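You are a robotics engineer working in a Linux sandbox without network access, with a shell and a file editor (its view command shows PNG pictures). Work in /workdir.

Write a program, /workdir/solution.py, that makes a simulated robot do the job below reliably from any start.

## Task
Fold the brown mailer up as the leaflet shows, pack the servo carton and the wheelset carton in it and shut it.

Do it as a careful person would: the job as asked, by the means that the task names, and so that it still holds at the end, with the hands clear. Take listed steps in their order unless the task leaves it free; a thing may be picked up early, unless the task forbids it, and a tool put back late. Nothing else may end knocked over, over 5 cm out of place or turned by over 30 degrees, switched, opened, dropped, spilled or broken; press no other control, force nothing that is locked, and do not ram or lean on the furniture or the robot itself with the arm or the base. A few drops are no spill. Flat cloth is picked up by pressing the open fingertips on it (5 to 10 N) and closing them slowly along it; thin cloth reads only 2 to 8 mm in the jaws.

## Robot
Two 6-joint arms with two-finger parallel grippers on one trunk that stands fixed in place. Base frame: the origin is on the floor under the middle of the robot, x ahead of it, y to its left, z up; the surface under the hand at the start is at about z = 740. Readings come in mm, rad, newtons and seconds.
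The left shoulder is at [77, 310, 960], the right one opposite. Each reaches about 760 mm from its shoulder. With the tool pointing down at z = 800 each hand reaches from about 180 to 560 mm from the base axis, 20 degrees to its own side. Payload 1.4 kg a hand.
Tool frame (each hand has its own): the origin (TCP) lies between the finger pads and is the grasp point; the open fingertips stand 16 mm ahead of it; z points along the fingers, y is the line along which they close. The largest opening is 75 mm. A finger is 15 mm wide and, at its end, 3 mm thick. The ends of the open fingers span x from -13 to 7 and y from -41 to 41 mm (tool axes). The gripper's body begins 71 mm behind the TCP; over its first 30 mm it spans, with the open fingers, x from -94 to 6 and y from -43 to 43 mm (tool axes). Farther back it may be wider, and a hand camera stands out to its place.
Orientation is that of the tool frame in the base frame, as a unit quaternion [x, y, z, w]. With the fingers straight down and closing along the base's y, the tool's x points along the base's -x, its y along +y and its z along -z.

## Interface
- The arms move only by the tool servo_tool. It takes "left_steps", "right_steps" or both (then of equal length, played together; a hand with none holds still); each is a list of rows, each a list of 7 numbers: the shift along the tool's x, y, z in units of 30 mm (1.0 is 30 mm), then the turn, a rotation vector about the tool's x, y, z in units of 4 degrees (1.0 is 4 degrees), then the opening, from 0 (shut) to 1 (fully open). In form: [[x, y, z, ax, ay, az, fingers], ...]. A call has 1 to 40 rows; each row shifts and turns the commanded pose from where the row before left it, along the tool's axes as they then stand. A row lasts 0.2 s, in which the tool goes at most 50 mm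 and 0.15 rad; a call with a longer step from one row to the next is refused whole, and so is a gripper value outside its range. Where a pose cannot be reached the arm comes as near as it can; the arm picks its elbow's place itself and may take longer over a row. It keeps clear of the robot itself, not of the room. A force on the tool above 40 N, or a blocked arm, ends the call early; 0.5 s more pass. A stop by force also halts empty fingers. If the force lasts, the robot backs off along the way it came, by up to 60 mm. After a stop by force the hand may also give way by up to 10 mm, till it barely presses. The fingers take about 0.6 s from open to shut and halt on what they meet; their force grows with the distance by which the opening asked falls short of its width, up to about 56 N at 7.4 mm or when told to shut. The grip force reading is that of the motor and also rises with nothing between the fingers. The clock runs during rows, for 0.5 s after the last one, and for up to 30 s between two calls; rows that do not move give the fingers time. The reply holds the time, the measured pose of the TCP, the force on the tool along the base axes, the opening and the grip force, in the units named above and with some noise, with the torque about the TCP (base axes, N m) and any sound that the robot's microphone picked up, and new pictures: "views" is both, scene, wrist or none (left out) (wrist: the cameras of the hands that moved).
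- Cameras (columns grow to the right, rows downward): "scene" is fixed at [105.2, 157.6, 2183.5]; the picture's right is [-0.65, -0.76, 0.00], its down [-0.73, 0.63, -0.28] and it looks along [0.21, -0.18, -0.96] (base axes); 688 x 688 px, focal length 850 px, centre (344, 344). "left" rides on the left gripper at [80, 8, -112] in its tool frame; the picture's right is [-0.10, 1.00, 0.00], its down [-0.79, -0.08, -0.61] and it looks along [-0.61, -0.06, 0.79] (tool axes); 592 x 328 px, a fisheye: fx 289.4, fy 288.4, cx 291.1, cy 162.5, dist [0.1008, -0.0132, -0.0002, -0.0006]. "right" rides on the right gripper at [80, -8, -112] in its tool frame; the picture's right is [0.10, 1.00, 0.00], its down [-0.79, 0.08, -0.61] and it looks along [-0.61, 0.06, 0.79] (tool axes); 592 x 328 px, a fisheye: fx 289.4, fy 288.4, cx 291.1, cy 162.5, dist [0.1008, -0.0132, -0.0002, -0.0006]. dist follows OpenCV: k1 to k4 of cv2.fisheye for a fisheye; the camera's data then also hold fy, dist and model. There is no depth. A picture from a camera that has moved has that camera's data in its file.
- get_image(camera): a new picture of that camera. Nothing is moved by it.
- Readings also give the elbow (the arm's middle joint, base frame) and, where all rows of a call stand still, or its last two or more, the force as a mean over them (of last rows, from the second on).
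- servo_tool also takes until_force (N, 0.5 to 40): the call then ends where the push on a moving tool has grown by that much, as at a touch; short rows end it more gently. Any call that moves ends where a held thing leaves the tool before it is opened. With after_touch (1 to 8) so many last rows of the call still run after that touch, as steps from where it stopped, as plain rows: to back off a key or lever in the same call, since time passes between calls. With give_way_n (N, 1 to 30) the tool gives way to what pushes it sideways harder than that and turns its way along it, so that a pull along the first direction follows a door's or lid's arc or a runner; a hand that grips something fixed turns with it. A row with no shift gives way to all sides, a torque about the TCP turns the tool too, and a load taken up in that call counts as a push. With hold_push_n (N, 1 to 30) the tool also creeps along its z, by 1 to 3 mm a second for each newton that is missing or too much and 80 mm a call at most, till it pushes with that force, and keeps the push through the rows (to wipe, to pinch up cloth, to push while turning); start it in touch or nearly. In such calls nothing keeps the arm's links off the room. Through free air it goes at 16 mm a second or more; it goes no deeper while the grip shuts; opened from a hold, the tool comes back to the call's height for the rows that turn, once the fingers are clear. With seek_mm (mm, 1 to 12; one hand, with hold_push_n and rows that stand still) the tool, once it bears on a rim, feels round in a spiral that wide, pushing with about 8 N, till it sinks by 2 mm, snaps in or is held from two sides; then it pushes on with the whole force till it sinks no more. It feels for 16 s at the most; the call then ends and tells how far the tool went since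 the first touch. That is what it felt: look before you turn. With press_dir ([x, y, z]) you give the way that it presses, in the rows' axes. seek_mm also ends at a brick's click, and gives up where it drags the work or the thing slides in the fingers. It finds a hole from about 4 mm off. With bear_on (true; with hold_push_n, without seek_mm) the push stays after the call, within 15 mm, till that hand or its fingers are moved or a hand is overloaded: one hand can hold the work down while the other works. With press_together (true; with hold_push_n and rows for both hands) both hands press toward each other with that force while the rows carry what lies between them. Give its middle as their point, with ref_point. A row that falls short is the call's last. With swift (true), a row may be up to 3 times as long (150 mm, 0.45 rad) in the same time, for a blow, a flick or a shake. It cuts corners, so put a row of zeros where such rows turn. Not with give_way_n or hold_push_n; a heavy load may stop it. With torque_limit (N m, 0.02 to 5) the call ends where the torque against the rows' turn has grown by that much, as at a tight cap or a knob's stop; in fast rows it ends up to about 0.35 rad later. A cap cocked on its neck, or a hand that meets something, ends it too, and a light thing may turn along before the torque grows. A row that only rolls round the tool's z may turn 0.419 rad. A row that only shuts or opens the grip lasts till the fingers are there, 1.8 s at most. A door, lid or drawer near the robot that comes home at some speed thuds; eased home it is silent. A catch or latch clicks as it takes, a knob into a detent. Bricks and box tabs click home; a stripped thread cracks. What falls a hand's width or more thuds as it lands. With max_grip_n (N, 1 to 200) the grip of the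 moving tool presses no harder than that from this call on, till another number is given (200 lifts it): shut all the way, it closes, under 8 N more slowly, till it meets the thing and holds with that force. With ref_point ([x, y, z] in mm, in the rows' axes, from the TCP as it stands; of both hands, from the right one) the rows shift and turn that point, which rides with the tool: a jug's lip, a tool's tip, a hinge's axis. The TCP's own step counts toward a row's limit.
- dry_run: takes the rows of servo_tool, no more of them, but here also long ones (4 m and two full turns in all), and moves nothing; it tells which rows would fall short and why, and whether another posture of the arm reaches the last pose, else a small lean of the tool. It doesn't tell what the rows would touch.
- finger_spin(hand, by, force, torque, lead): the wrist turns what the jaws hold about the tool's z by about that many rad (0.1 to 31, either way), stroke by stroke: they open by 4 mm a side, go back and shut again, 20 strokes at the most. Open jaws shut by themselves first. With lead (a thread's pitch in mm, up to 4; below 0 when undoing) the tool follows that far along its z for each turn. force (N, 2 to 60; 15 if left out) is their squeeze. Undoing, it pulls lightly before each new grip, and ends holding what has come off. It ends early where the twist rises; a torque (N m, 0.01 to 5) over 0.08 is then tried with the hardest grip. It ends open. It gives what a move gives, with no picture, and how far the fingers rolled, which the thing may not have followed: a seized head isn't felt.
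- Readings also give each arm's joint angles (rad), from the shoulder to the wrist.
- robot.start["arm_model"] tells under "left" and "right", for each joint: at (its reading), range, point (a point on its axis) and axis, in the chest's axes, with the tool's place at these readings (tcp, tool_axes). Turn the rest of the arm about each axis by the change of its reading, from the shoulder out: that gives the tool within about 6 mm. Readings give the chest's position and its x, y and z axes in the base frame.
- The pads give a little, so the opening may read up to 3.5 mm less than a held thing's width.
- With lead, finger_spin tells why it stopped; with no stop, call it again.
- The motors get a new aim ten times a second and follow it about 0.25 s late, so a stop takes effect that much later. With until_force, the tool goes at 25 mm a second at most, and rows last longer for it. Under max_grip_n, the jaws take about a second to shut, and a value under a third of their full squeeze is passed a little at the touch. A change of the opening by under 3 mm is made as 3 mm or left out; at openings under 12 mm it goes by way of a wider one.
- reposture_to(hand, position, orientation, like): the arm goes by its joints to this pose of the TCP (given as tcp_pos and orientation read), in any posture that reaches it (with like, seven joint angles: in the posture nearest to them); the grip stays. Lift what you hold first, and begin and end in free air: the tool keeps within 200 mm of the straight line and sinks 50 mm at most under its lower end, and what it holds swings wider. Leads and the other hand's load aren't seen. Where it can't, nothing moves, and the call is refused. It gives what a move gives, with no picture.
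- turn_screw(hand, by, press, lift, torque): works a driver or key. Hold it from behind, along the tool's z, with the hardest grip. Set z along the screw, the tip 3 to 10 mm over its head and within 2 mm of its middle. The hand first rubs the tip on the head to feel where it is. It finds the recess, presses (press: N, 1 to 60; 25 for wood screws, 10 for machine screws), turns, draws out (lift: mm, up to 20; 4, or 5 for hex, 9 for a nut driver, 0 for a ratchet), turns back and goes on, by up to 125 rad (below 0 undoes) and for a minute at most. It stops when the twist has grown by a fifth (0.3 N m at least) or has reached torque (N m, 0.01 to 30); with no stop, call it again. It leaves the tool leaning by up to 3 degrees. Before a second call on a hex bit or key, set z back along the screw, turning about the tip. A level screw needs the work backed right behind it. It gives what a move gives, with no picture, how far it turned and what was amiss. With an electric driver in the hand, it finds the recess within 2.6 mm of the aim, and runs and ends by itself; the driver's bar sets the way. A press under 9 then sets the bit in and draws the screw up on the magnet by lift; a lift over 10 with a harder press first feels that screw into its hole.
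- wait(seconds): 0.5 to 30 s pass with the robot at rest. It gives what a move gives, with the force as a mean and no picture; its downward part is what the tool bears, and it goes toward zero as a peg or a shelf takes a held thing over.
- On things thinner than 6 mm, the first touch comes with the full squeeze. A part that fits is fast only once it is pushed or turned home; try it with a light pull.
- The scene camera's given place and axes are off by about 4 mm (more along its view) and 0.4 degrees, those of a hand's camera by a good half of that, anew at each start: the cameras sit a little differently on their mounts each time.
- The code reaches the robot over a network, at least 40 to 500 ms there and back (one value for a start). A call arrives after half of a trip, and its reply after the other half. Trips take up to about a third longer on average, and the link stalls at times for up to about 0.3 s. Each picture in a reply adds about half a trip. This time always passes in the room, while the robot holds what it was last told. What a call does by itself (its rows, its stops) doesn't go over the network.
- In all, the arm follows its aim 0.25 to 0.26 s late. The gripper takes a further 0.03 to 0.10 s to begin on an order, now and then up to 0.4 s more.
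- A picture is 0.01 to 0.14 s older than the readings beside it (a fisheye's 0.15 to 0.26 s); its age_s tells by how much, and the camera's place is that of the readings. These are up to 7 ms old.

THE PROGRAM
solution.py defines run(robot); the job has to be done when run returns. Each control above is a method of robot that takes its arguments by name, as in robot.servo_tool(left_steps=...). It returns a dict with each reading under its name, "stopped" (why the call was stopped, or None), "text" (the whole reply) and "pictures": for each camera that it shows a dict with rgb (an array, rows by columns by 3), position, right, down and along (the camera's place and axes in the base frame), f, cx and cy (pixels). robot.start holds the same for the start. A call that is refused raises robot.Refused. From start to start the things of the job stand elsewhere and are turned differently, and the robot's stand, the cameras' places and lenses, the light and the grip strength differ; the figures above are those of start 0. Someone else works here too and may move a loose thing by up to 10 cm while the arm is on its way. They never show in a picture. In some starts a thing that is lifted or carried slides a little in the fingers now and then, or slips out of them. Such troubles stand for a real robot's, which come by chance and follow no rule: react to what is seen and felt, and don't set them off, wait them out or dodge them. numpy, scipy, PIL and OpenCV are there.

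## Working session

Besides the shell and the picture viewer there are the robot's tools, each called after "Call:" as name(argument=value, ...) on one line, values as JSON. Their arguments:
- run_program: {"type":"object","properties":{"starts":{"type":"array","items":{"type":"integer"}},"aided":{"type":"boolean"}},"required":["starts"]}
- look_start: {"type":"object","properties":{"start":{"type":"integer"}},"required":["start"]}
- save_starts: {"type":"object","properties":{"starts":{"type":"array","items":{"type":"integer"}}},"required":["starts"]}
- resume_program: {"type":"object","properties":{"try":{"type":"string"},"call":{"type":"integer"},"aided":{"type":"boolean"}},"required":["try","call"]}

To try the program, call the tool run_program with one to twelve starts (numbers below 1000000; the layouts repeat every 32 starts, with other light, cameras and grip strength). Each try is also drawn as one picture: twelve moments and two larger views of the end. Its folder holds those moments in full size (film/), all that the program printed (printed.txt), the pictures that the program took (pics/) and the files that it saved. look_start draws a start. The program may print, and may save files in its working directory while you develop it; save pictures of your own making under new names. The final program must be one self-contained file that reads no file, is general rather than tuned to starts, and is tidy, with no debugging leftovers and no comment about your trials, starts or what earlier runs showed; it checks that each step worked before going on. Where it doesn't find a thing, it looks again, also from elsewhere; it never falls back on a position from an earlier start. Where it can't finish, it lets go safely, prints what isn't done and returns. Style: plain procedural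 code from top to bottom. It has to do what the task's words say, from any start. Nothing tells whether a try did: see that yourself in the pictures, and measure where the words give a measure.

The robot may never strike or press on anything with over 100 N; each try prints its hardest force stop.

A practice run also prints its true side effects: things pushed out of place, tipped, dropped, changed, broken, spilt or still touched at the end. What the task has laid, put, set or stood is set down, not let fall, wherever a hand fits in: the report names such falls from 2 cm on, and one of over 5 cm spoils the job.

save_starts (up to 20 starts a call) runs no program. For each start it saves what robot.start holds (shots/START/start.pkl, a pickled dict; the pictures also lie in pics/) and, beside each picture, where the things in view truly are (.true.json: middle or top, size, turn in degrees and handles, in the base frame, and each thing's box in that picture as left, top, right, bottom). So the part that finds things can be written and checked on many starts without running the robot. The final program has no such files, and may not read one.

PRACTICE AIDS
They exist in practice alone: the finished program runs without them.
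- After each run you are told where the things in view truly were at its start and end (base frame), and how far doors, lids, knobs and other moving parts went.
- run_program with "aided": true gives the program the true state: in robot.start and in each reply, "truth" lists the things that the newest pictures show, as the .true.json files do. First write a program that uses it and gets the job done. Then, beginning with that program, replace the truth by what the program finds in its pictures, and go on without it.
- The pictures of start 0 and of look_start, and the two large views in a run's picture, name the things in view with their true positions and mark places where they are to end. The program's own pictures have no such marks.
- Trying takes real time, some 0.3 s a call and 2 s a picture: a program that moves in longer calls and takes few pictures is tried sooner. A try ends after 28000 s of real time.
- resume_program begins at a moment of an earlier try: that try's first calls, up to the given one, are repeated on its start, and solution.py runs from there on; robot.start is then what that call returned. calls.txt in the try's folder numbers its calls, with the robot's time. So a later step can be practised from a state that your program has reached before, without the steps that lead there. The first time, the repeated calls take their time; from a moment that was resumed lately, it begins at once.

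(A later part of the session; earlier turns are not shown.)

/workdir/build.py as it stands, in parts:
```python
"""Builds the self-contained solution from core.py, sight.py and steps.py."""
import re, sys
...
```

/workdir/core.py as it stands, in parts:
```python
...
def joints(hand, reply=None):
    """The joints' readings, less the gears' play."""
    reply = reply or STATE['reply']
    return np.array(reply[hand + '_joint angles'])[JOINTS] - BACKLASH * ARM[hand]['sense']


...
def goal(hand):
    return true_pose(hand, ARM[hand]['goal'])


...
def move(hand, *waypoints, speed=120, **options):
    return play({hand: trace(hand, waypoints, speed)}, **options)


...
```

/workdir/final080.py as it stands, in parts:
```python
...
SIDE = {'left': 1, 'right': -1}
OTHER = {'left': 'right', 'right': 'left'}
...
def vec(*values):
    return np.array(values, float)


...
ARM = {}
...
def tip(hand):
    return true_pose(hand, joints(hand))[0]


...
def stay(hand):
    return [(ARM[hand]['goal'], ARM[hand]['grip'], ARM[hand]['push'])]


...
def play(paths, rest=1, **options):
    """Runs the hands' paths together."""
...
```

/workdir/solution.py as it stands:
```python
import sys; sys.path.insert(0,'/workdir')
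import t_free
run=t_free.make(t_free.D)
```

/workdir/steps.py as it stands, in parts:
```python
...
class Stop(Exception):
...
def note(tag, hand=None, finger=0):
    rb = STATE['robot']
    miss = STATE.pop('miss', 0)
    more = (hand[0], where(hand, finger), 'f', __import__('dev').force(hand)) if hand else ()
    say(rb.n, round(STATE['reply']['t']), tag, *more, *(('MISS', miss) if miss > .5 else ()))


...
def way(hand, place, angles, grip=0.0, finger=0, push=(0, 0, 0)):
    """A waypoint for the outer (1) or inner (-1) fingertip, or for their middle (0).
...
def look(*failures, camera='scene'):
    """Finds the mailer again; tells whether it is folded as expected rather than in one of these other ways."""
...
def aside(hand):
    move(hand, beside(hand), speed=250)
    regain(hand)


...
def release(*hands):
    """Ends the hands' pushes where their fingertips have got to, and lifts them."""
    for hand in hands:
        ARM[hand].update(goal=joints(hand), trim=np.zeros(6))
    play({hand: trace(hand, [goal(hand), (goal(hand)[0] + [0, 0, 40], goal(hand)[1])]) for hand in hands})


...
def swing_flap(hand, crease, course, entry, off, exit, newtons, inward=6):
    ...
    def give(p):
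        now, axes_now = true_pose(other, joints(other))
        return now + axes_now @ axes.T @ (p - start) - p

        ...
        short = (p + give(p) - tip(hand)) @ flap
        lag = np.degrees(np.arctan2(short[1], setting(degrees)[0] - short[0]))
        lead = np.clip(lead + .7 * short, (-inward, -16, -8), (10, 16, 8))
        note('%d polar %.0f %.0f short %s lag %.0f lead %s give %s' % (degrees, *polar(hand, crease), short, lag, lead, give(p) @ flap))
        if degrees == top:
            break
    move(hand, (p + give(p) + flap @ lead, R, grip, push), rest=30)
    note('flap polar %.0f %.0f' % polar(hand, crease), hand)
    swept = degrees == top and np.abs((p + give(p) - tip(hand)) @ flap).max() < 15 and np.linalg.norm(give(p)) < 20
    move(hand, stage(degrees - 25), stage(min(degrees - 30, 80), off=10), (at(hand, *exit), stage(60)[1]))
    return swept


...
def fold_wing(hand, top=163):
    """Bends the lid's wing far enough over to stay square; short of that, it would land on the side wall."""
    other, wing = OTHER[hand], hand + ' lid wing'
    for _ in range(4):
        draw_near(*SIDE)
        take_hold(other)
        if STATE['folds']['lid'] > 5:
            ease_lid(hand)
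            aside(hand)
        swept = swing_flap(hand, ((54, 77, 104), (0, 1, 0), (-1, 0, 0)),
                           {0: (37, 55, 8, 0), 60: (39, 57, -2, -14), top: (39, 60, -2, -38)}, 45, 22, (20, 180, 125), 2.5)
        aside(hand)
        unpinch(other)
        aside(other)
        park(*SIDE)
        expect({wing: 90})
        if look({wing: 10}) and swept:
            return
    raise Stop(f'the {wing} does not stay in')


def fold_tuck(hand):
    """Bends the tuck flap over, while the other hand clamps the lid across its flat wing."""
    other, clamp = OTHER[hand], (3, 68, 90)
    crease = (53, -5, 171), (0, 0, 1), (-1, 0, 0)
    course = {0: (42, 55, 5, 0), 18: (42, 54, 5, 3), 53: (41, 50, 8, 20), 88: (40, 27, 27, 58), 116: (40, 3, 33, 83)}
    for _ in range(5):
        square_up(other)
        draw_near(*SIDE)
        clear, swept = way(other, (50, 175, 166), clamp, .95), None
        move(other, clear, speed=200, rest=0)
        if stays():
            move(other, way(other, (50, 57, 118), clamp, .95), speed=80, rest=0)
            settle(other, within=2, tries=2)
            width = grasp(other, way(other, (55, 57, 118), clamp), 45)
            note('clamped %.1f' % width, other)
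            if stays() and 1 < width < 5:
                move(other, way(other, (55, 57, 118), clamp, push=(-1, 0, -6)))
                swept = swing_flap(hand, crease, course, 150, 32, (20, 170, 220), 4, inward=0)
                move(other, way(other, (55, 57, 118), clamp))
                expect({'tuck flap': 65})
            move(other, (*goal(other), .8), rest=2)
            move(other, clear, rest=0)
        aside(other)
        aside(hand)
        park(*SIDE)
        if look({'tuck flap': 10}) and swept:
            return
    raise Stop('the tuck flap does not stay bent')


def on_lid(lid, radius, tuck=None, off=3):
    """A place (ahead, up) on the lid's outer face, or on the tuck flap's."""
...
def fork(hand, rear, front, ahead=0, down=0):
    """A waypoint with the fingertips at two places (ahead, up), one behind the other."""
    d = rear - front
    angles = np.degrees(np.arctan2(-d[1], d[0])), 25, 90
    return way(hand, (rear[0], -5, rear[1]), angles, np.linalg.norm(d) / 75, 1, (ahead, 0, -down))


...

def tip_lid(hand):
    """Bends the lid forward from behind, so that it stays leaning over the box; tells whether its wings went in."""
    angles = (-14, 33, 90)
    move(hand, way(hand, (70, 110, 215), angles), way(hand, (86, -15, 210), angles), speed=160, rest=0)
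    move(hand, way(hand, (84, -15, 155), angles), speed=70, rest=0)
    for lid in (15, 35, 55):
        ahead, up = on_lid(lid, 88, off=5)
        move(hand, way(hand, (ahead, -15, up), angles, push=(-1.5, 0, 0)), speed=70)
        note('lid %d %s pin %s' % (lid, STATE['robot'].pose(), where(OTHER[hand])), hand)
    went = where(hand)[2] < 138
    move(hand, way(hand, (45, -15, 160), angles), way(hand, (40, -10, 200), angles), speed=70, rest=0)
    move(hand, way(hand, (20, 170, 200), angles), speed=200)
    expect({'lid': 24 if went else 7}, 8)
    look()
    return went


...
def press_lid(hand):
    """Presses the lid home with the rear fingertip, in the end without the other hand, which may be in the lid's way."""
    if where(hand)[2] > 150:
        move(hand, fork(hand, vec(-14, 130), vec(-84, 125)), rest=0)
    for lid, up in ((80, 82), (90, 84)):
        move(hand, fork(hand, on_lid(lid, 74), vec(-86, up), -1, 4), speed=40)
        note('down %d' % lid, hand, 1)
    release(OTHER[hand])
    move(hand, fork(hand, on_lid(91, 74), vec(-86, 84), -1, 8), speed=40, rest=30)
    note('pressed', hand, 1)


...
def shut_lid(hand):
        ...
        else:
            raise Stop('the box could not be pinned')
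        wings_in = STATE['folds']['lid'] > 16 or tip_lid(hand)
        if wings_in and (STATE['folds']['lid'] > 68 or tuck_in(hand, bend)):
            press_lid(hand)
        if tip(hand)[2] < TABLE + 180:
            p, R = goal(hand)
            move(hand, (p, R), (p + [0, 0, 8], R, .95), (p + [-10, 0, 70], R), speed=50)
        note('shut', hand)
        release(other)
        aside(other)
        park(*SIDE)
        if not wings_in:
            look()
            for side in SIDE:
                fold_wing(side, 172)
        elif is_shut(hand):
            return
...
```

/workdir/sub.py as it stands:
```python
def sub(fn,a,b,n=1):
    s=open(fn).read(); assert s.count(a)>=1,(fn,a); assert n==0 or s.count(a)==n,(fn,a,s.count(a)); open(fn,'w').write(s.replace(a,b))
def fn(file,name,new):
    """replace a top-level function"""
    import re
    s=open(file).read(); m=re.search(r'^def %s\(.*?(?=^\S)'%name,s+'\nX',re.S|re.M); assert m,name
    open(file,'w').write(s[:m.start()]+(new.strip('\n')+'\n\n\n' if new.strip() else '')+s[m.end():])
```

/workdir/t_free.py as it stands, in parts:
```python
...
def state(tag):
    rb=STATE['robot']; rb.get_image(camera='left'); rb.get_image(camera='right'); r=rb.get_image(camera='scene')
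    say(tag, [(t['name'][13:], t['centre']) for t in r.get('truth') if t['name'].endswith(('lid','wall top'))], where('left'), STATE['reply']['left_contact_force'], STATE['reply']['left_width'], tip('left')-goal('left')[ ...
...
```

View /workdir/v/a.png

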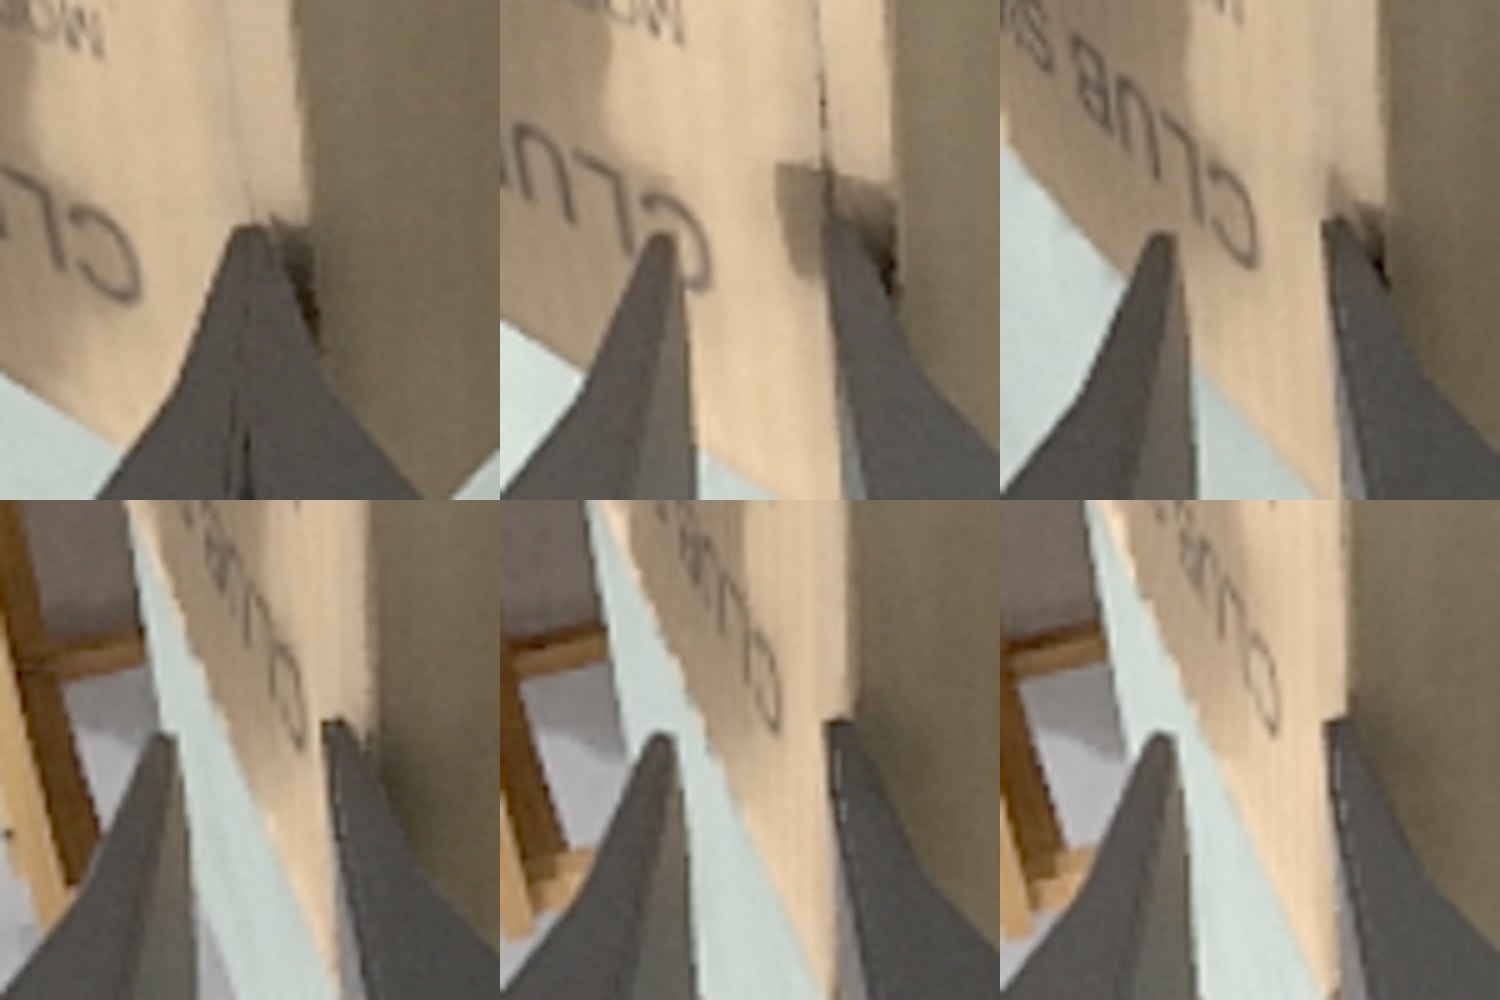

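```bash
cd /workdir && cat >> t_free.py <<'E'
def E(hand, other):
    move(hand, (*goal(hand), ARM[hand]['grip'], vec(-1,0,-12)))
    release(other)
def F(hand, other):
    ARM[other].update(goal=joints(other), trim=np.zeros(6))
    p, R = goal(other)
    move(other, (p, R), (p, rx(-28)@R), (p+[0,10,35], rx(-28)@R), speed=60)
def G(hand, other):
    ARM[other].update(goal=joints(other), trim=np.zeros(6))
    p, R = goal(other)
    move(hand, (*goal(hand), ARM[hand]['grip'], vec(-1,0,-8)))
    move(other, (p, R), (p, R, .2), (p, rx(-30)@R), (p+[0,20,35], rx(-30)@R), speed=60)
E
sed -i 's/t_free.D/t_free.F/' solution.py; sed -i "s/rb.get_image(camera='left'); rb.get_image(camera='right'); //" t_free.py
```

```text
(no output)
```

Call:
resume_program(try="081_start5027", call=582, aided=true)

```text
start 5027: the program ran to its end; ended at 1149 s after 4 calls; force stops 0; side effects: none; picture: runs/090_start5027/film.png
truly, at the start (base frame, mm): brown mailer middle [495.0, 23.0, 741.0], turned -131.0 degrees; servo carton middle [496.0, 303.0, 750.0], turned -28.0 degrees; brown mailer inside top [498.0, 20.0, 743.0], turned -131.0 degrees; wheelset carton middle [497.0, -322.0, 749.0], turned -42.0 degrees; brown mailer left front ear middle [502.0, 161.0, 741.0], turned to -0.0 degrees (shut 90.0, open 0.0); brown mailer right inner wall middle [369.0, -122.0, 741.0], turned to 0.0 degrees (shut 90.0, open 0.0)
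truly, at the end (base frame, mm): servo carton middle [425.0, 22.0, 753.0], turned -1.0 degrees; wheelset carton middle [425.0, -30.0, 752.0], turned -2.0 degrees; brown mailer left wall top middle [428.0, 83.0, 806.0], turned to 92.9 degrees (shut 90.0, open 0.0); brown mailer left lid wing middle [429.0, 72.0, 780.0], turned to 95.7 degrees (shut 90.0, open 0.0); brown mailer left outer wall middle [428.0, 86.0, 774.0], turned to 89.6 degrees (shut 90.0, open 0.0); brown mailer left inner wall middle [428.0, 79.0, 774.0], turned to 86.5 degrees (shut 90.0, open 0.0); brown mailer lid middle [427.0, -3.0, 804.0], turned to 91.5 degrees (shut 90.0, open 0.0); brown mailer front wall middle [372.0, -2.0, 774.0], turned to 89.3 degrees (shut 90.0, open 0.0); brown mailer tuck flap middle [375.0, -2.0, 773.0], turned to 88.1 degrees (shut 90.0, open 0.0); brown mailer right wall top middle [425.0, -88.0, 807.0], turned to 87.2 degrees (shut 90.0, open 0.0); brown mailer back wall middle [480.0, -4.0, 774.0], turned to 91.0 degrees (shut 90.0, open 0.0); brown mailer right lid wing middle [427.0, -78.0, 780.0], turned to 94.6 degrees (shut 90.0, open 0.0); brown mailer right front ear middle [395.0, -87.0, 773.0], turned to 89.5 degrees (shut 90.0, open 0.0); brown mailer right inner wall middle [425.0, -84.0, 775.0], turned to 92.2 degrees (shut 90.0, open 0.0); brown mailer right outer wall middle [425.0, -91.0, 774.0], turned to 89.6 degrees (shut 90.0, open 0.0); mailer leaflet middle [872.0, 35.0, 873.0], turned -84.0 degrees
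truly, parts that move: brown mailer left front ear turns from 90 (shut) to 0 (open) degrees: -0 at the start, -0 to -0 on the way, -0 at the end; brown mailer right inner wall turns from 90 (shut) to 0 (open) degrees: 0 at the start, 0 to 92.2 on the way, 92.2 at the end; brown mailer left wall top turns from 90 (shut) to 0 (open) degrees: 94 at the start, 92.9 to 94 on the way, 92.9 at the end; brown mailer left lid wing turns from 90 (shut) to 0 (open) degrees: 95.7 at the start, 95.7 to 95.7 on the way, 95.7 at the end; brown mailer left outer wall turns from 90 (shut) to 0 (open) degrees: 90.3 at the start, 89.6 to 90.3 on the way, 89.6 at the end; brown mailer lid turns from 90 (shut) to 0 (open) degrees: 91.4 at the start, 91.4 to 91.5 on the way, 91.5 at the end; brown mailer front wall turns from 90 (shut) to 0 (open) degrees: 89.2 at the start, 89.2 to 89.3 on the way, 89.3 at the end; brown mailer tuck flap turns from 90 (shut) to 0 (open) degrees: 88.3 at the start, 88.1 to 88.3 on the way, 88.1 at the end
after release [('left wall top', [428.0, 82.0, 806.0]), ('lid', [427.0, -3.0, 804.0]), ('right wall top', [425.0, -88.0, 807.0])] [  4.1  91.1 101.2] [1.7, -1.9, -3.7] 0.0 [-2.6 -0.4 -3.1]
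after lift [('left wall top', [428.0, 83.0, 806.0]), ('lid', [427.0, -3.0, 804.0]), ('right wall top', [425.0, -88.0, 807.0])] [  3.9  91.1 101.5] [1.7, -2.3, -2.6] 0.0 [-2.9 -0.4 -2.9]
```

```bash
cd /workdir && sed -i 's/t_free.F/t_free.E/' solution.py
```

```text
(no output)
```

Call:
resume_program(try="081_start5027", call=582, aided=true)

```text
start 5027: the program ran to its end; ended at 1148 s after 5 calls; force stops 0; side effects: none; picture: runs/091_start5027/film.png
truly, at the start (base frame, mm): brown mailer middle [495.0, 23.0, 741.0], turned -131.0 degrees; servo carton middle [496.0, 303.0, 750.0], turned -28.0 degrees; brown mailer inside top [498.0, 20.0, 743.0], turned -131.0 degrees; wheelset carton middle [497.0, -322.0, 749.0], turned -42.0 degrees; brown mailer left front ear middle [502.0, 161.0, 741.0], turned to -0.0 degrees (shut 90.0, open 0.0); brown mailer right inner wall middle [369.0, -122.0, 741.0], turned to 0.0 degrees (shut 90.0, open 0.0)
truly, at the end (base frame, mm): servo carton middle [425.0, 23.0, 753.0], turned -1.0 degrees; wheelset carton middle [425.0, -29.0, 752.0], turned -2.0 degrees; brown mailer left wall top middle [428.0, 83.0, 806.0], turned to 92.9 degrees (shut 90.0, open 0.0); brown mailer left lid wing middle [429.0, 73.0, 780.0], turned to 95.7 degrees (shut 90.0, open 0.0); brown mailer left outer wall middle [428.0, 86.0, 774.0], turned to 89.6 degrees (shut 90.0, open 0.0); brown mailer left inner wall middle [428.0, 79.0, 774.0], turned to 86.5 degrees (shut 90.0, open 0.0); brown mailer lid middle [427.0, -2.0, 804.0], turned to 91.5 degrees (shut 90.0, open 0.0); brown mailer front wall middle [372.0, -1.0, 774.0], turned to 89.3 degrees (shut 90.0, open 0.0); brown mailer tuck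 flap middle [375.0, -1.0, 773.0], turned to 88.1 degrees (shut 90.0, open 0.0); brown mailer right wall top middle [425.0, -87.0, 807.0], turned to 87.2 degrees (shut 90.0, open 0.0); brown mailer back wall middle [480.0, -3.0, 774.0], turned to 91.0 degrees (shut 90.0, open 0.0); brown mailer right lid wing middle [427.0, -77.0, 780.0], turned to 94.6 degrees (shut 90.0, open 0.0); brown mailer right front ear middle [394.0, -87.0, 773.0], turned to 89.5 degrees (shut 90.0, open 0.0); brown mailer right inner wall middle [425.0, -83.0, 775.0], turned to 92.2 degrees (shut 90.0, open 0.0); brown mailer right outer wall middle [425.0, -91.0, 774.0], turned to 89.6 degrees (shut 90.0, open 0.0); mailer leaflet middle [872.0, 35.0, 873.0], turned -84.0 degrees
truly, parts that move: brown mailer left front ear turns from 90 (shut) to 0 (open) degrees: -0 at the start, -0 to -0 on the way, -0 at the end; brown mailer right inner wall turns from 90 (shut) to 0 (open) degrees: 0 at the start, 0 to 92.2 on the way, 92.2 at the end; brown mailer left wall top turns from 90 (shut) to 0 (open) degrees: 94 at the start, 92.9 to 94 on the way, 92.9 at the end; brown mailer left lid wing turns from 90 (shut) to 0 (open) degrees: 95.7 at the start, 95.7 to 95.7 on the way, 95.7 at the end; brown mailer left outer wall turns from 90 (shut) to 0 (open) degrees: 90.3 at the start, 89.6 to 90.3 on the way, 89.6 at the end; brown mailer lid turns from 90 (shut) to 0 (open) degrees: 91.4 at the start, 91.4 to 91.5 on the way, 91.5 at the end; brown mailer front wall turns from 90 (shut) to 0 (open) degrees: 89.2 at the start, 89.2 to 89.3 on the way, 89.3 at the end; brown mailer tuck flap turns from 90 (shut) to 0 (open) degrees: 88.3 at the start, 88.1 to 88.3 on the way, 88.1 at the end
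after release [('left wall top', [427.0, 83.0, 806.0]), ('lid', [426.0, -2.0, 804.0]), ('right wall top', [425.0, -87.0, 807.0])] [  6.7  81.4 108.5] [-1.0, 0.3, -2.3] 0.0 [ 0.1 -0.1 -0.5]
after lift [('left wall top', [428.0, 83.0, 806.0]), ('lid', [427.0, -2.0, 804.0]), ('right wall top', [425.0, -87.0, 807.0])] [  5.   81.8 108.5] [-1.4, 0.7, -1.6] 0.0 [-1.6  0.3 -0.5]
```

```bash
cd /workdir && grep -n -A14 clamped runs/082_start5031/notes.txt | cut -c1-200 | head -90; grep -h " 116 polar" runs/07*/notes.txt | awk '{print}' | cut -c1-130 | tail -40
```

```text
213:421 893 clamped 2.1 r [ 56.7  56.  118.1] f [0.2 0.2 0.3]
214-422 look [420.2   0.3  -4.1] err [-8.8  7.3  0.9] cost -21683 wrong 0 [] l=-2 rlw=1 | BW=89.4 FW=89.5 LLW=93.9 LOW=89.6 LWT=88.9 lid=-2.3 RBE=89.5 RIW=91.5 ROW=89.6 RWT=87.9
215-428 904 14 polar 1 44 short [-0.6  5.8  0.7] lag 8 lead [0.  4.1 0.5] give [0.6 1.2 0.2]
216-429 905 29 polar 25 41 short [ 2.5 -0.8  0.8] lag -1 lead [1.7 3.5 1.1] give [1.8 2.4 0.1]
217-430 907 44 polar 44 45 short [-1.8 -3.8 -1.2] lag -5 lead [0.5 0.9 0.3] give [2.4 2.  0.2]
218-431 908 58 polar 55 46 short [-1.9 -1.9 -3.4] lag -3 lead [ 0.  -0.5 -2.1] give [2.7 1.4 0.3]
219-432 910 73 polar 74 54 short [-11.5  -5.6   1.3] lag -6 lead [ 0.  -4.4 -1.2] give [2.5 0.8 0.3]
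220-433 912 88 polar 86 57 short [-14.7  -3.7   4.9] lag -4 lead [ 0.  -7.   2.2] give [ 2.2 -0.1  0.2]
221-434 914 102 polar 95 58 short [-15.8   1.2   6.7] lag 1 lead [ 0.  -6.2  6.9] give [ 1.4 -0.5  0. ]
222-435 915 116 polar 110 59 short [-17.2  -0.6   8.4] lag -1 lead [ 0.  -6.6  8. ] give [ 1.8 -0.6  0.1]
223-436 922 flap polar 110 59 l [ -2.6   2.8 150.5] f [ 2.8 -2.2 -2.5]
224-444 look [417.1   1.9  -5.2] err [-9.9  7.9  0.8] cost -19582 wrong 1 [228] l=-0 rlw=1 | 
225-445 look [417.1   1.9  -5.2] err [-9.9  7.9  0.8] cost -19513 wrong 1 [] l=-0 rlw=1 | 
226-448 look [417.1   1.6  -5.2] err [-9.9  7.6  0.8] cost -19380 wrong 0 [] l=-0 rlw=1 | LBE=89.5 LIW=90.5 LLW=93.9 LOW=89.6 LWT=88.9 RBE=89.5 RIW=91.5 ROW=89.6 RWT=87.9 TF=56.7
227:452 959 clamped 2.1 r [ 56.3  57.5 117.2] f [-0.1  0.4  0. ] MISS 4.4
228-453 look [416.3   2.7  -5.6] err [-9.7  8.7  1.4] cost -16931 wrong 0 [] l=-1 rlw=1 | BW=89.8 FW=89.5 LLW=93.9 LOW=89.6 LWT=88.9 lid=-2.1 RBE=89.5 RIW=91.5 ROW=89.6 RWT=87.9 TF=56.7
229-459 970 14 polar 20 41 short [  1.1 -10.2  -1.6] lag -14 lead [ 0.7 -7.2 -1.1] give [-0.  -0.1 -0. ]
230-460 972 29 polar 32 42 short [-0.3 -8.4  1.1] lag -11 lead [  0.5 -13.1  -0.4] give [ 0.3 -0.3 -0. ]
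231-461 973 44 polar 38 44 short [-2.  -1.8  2.2] lag -2 lead [  0.  -14.3   1.2] give [ 0.  -0.4 -0. ]
232-462 974 58 polar 47 44 short [-2.6  2.8  1.6] lag 4 lead [  0.  -12.3   2.3] give [-0.1 -0.4 -0. ]
233-463 976 73 polar 70 46 short [-5.4 -2.9  2.3] lag -4 lead [  0.  -14.4   3.9] give [ 0.  -0.1  0. ]
234-464 978 88 polar 79 49 short [-8.7  1.7  1.1] lag 2 lead [  0.  -13.2   4.7] give [ 0.  -0.1  0. ]
235-465 980 102 polar 92 55 short [-13.9   3.7   3.1] lag 4 lead [  0.  -10.6   6.9] give [ 0.7 -0.2 -0.6]
236-466 981 116 polar 105 57 short [-15.2   4.4   4.3] lag 5 lead [ 0.  -7.5  8. ] give [ 0.3 -0.4 -0.7]
237-467 988 flap polar 106 57 l [ -1.5   0.5 155.1] f [ 2.8 -1.6 -2.7]
238-475 look [415.9   3.5  -6.8] err [-10.1   8.5   1.2] cost -19529 wrong 6 [226] l=-0 rlw=1 | 
239-476 look [415.9   3.5  -6.8] err [-10.1   8.5   1.2] cost -19622 wrong 6 [] l=-0 rlw=1 | 
240-479 look [415.9   3.5  -6.8] err [-10.1   8.5   1.2] cost -19501 wrong 6 [] l=-0 rlw=1 | LBE=89.5 LIW=90.5 LLW=93.9 LOW=89.6 LWT=88.9 RBE=89.5 RIW=91.5 ROW=89.6 RWT=87.9 TF=56.5
241:482 1024 clamped 2.7 r [ 58.1  57.1 117.4] f [-0.2  0.5  0.3] MISS 5.7
242-483 look [416.9   3.9  -7.1] err [-10.1   7.9   0.9] cost -17137 wrong 0 [] l=-1 rlw=1 | BW=89.8 FW=89.5 LLW=93.9 LOW=89.6 LWT=88.9 lid=-1.9 RBE=89.5 RIW=91.5 ROW=89.6 RWT=87.9 TF=56.5
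243-488 1034 14 polar 17 40 short [ 2.1 -7.9 -0.9] lag -11 lead [ 1.5 -5.5 -0.7] give [ 0.1 -0.1 -0. ]
244-489 1035 29 polar 33 45 short [-3.6 -9.3  0.2] lag -12 lead [  0.  -12.   -0.5] give [ 0.  -0.1 -0. ]
245-490 1037 44 polar 38 43 short [-1.1 -1.7  3.8] lag -2 lead [  0.  -13.2   2.1] give [ 0.  -0.1 -0. ]
246-491 1038 58 polar 45 41 short [ 1.1  4.4 -0.6] lag 6 lead [  0.8 -10.1   1.7] give [0.1 0.6 0.1]
247-492 1040 73 polar 73 44 short [-3.1 -4.9  2.2] lag -6 lead [  0.  -13.5   3.2] give [0.2 0.6 0.1]
248-493 1042 88 polar 81 50 short [-9.5  0.2  3.4] lag 0 lead [  0.  -13.4   5.6] give [0.2 0.3 0.1]
249-494 1044 102 polar 94 54 short [-13.3   2.2   6.5] lag 2 lead [  0.  -11.8   8. ] give [0.2 0.2 0. ]
250-495 1045 116 polar 106 54 short [-13.9   3.5   8.4] lag 4 lead [ 0.  -9.4  8. ] give [-0.4  0.3 -0.1]
251-496 1052 flap polar 107 54 l [  1.    2.6 154.8] f [ 2.7 -2.4 -3.3]
252-504 look [419.7   4.2  -8.6] err [-10.3   8.2   1.4] cost -19747 wrong 0 [266] l=0 rlw=-0 | 
253-508 look [419.7   3.7  -8.6] err [-10.3   7.7   1.4] cost -17151 wrong 0 [] l=0 rlw=-0 | BW=89.8 FW=89.6 LBE=89.5 LIW=90.5 LLW=93.9 LOW=89.6 LWT=88.9 RIW=91.5 RWT=87.8 TF=57.9
254-513 1091 pinched 2.7 l [-54.9  51.5  44.7] f [ 0.4 -0.6 -1.2] MISS 7.4
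255-514 look [420.4   3.7  -8.3] err [-9.6  8.7  0.7] cost -16984 wrong 0 [] l=0 rlw=-0 | BW=89.8 FW=89.8 LBE=89.5 LIW=90.5 LLW=93.9 LOW=89.6 LWT=88.9 RIW=91.5 ROW=89.6 RWT=87.8 TF=57.9
442 988 116 polar 106 52 short [-7.5  1.3  1.8] lag 2 lead [ 0.  -5.8 -0.5] give [ 3.3 -1.2 -0. ]
474 990 116 polar 107 49 short [-6.5  0.5  3.1] lag 1 lead [ 0.  -6.7  2.4] give [ 2.4 -1.  -0.1]
454 977 116 polar 109 45 short [-3.9 -0.7  1.5] lag -1 lead [ 0.  -5.2  1.7] give [ 1.2 -0.3  0.2]
450 843 116 polar 106 48 short [-5.6  0.9  2. ] lag 1 lead [ 0.  -5.6 -0. ] give [ 2.  -1.  -0.4]
447 920 116 polar 107 47 short [-5.1  0.8  2.4] lag 1 lead [ 0.  -7.2  1.4] give [ 1.3 -0.8 -0.4]
477 1038 116 polar 107 53 short [-8.4  1.   3.5] lag 1 lead [ 0.  -7.5  2.1] give [ 3.5 -1.5 -0.9]
442 988 116 polar 106 52 short [-7.5  1.3  1.8] lag 2 lead [ 0.  -5.8 -0.5] give [ 3.3 -1.2 -0. ]
459 914 116 polar 106 46 short [-3.7  1.   2.1] lag 1 lead [ 0.  -5.4  0.6] give [ 2.1 -1.   0.5]
458 874 116 polar 107 53 short [-8.2  0.4  1.6] lag 1 lead [ 0.  -6.3  2.6] give [ 4. -2. -2.]
440 876 116 polar 106 48 short [-4.   0.4  1.2] lag 0 lead [ 0.  -6.5  0.6] give [ 2.8 -2.  -0.9]
459 1053 116 polar 106 50 short [-7.3  1.9  1.5] lag 2 lead [ 0.  -4.8  1.2] give [ 2.1 -1.2 -0.3]
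453 873 116 polar 107 48 short [-5.5  1.2  1.7] lag 1 lead [ 0.  -5.3  1. ] give [ 2.3 -0.6 -0.2]
458 892 116 polar 106 49 short [-4.8  1.3  1.6] lag 2 lead [ 0.  -3.9  3.4] give [ 3.2 -1.6 -0.8]
460 875 116 polar 107 50 short [-6.9  0.8  2.2] lag 1 lead [ 0.  -6.8  0.8] give [ 2.1 -1.2  0.5]
489 993 116 polar 107 48 short [-5.1  1.4  2.2] lag 2 lead [ 0.  -5.7  0.1] give [ 1.9 -0.3  0.6]
432 842 116 polar 107 48 short [-6.6  1.   1.6] lag 1 lead [ 0.  -7.2  0.1] give [ 1.1 -0.4  0.2]
457 842 116 polar 105 46 short [-4.6  2.2  2.2] lag 3 lead [ 0.  -5.4  1.6] give [ 0.8 -0.6 -0. ]
455 873 116 polar 106 52 short [-6.1  0.7  2.8] lag 1 lead [ 0.  -3.3  0.1] give [ 4.6 -2.5 -2. ]
502 1000 116 polar 106 54 short [-8.7  0.8  2.7] lag 1 lead [ 0.  -6.2  3.2] give [ 4.4 -2.5 -2.7]
```

```bash
cd /workdir && python3 - <<'E'
from sub import *
f='steps.py'
sub(f,"np.abs((p + give(p) - tip(hand)) @ flap).max() < 15 and","np.abs((p + give(p) - tip(hand)) @ flap / (24, 15, 18)).max() < 1 and")
sub(f,"""    other, wing = OTHER[hand], hand + ' lid wing'
    for _ in range(4):""","""    other, wing = OTHER[hand], hand + ' lid wing'
    for attempt in range(4):""")
sub(f,"if look({wing: 10}) and swept:","if look({wing: 10}) and (swept or attempt > 1):")
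sub(f,"""116: (40, 3, 33, 83)}
    for _ in range(5):""","""116: (40, 3, 33, 83)}
    for attempt in range(5):""")
sub(f,"clear, swept = way(other, (50, 175, 166), clamp, .95), None","clear, swept = way(other, (50, 175, 166), clamp, .95), False")
sub(f,"(20, 170, 220), 4, inward=0)","(20, 170, 220), 4, inward=0) or attempt > 1")
sub(f,'''def tip_lid(hand):''','''def unpin(hand):
    """Rolls the fingertips off the side wall; lifted straight, they may stick in its top."""
    ARM[hand].update(goal=joints(hand), trim=np.zeros(6))
    (p, R), flat = goal(hand), way(hand, (0, 0, 0), (70, 8, 0))[1]
    move(hand, (p, R), (p, flat), (p + [0, 10 * SIDE[hand], 35], flat), speed=60)


def tip_lid(hand):''')
sub(f,"""    for lid, up in ((80, 82), (90, 84)):
        move(hand, fork(hand, on_lid(lid, 74), vec(-86, up), -1, 4), speed=40)
        note('down %d' % lid, hand, 1)
    release(OTHER[hand])
    move(hand, fork(hand, on_lid(91, 74), vec(-86, 84), -1, 8), speed=40, rest=30)
""","""    for lid, up, newtons in ((80, 82, 4), (90, 84, 4), (91, 84, 9)):
        move(hand, fork(hand, on_lid(lid, 74), vec(-86, up), -1, newtons), speed=40)
        note('down %d' % lid, hand, 1)
    unpin(OTHER[hand])
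    play({hand: stay(hand)}, rest=30)
""")
sub(f,"""                break
            release(other)
            aside(other)""","""                break
            unpin(other)
            aside(other)""")
sub(f,"""        note('shut', hand)
        release(other)""","""        note('shut', hand)
        unpin(other)""")
E
python3 build.py && python3 -c "import solution" && diff final080.py solution.py; cp solution.py final092.py; cp steps.py steps092.py
```

```text
1091c1091
<     swept = degrees == top and np.abs((p + give(p) - tip(hand)) @ flap).max() < 15 and np.linalg.norm(give(p)) < 20
---
>     swept = degrees == top and np.abs((p + give(p) - tip(hand)) @ flap / (24, 15, 18)).max() < 1 and np.linalg.norm(give(p)) < 20
1404c1404
<     for _ in range(4):
---
>     for attempt in range(4):
1417c1417
<         if look({wing: 10}) and swept:
---
>         if look({wing: 10}) and (swept or attempt > 1):
1427c1427
<     for _ in range(5):
---
>     for attempt in range(5):
1430c1430
<         clear, swept = way(other, (50, 175, 166), clamp, .95), None
---
>         clear, swept = way(other, (50, 175, 166), clamp, .95), False
1438c1438
<                 swept = swing_flap(hand, crease, course, 150, 32, (20, 170, 220), 4, inward=0)
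---
>                 swept = swing_flap(hand, crease, course, 150, 32, (20, 170, 220), 4, inward=0) or attempt > 1
1480a1481,1487
> def unpin(hand):
>     """Rolls the fingertips off the side wall; lifted straight, they may stick in its top."""
>     ARM[hand].update(goal=joints(hand), trim=np.zeros(6))
>     (p, R), flat = goal(hand), way(hand, (0, 0, 0), (70, 8, 0))[1]
>     move(hand, (p, R), (p, flat), (p + [0, 10 * SIDE[hand], 35], flat), speed=60)
> 
> 
1521,1524c1528,1531
<     for lid, up in ((80, 82), (90, 84)):
<         move(hand, fork(hand, on_lid(lid, 74), vec(-86, up), -1, 4), speed=40)
<     release(OTHER[hand])
<     move(hand, fork(hand, on_lid(91, 74), vec(-86, 84), -1, 8), speed=40, rest=30)
---
>     for lid, up, newtons in ((80, 82, 4), (90, 84, 4), (91, 84, 9)):
>         move(hand, fork(hand, on_lid(lid, 74), vec(-86, up), -1, newtons), speed=40)
>     unpin(OTHER[hand])
>     play({hand: stay(hand)}, rest=30)
1559c1566
<             release(other)
---
>             unpin(other)
1570c1577
<         release(other)
---
>         unpin(other)
```

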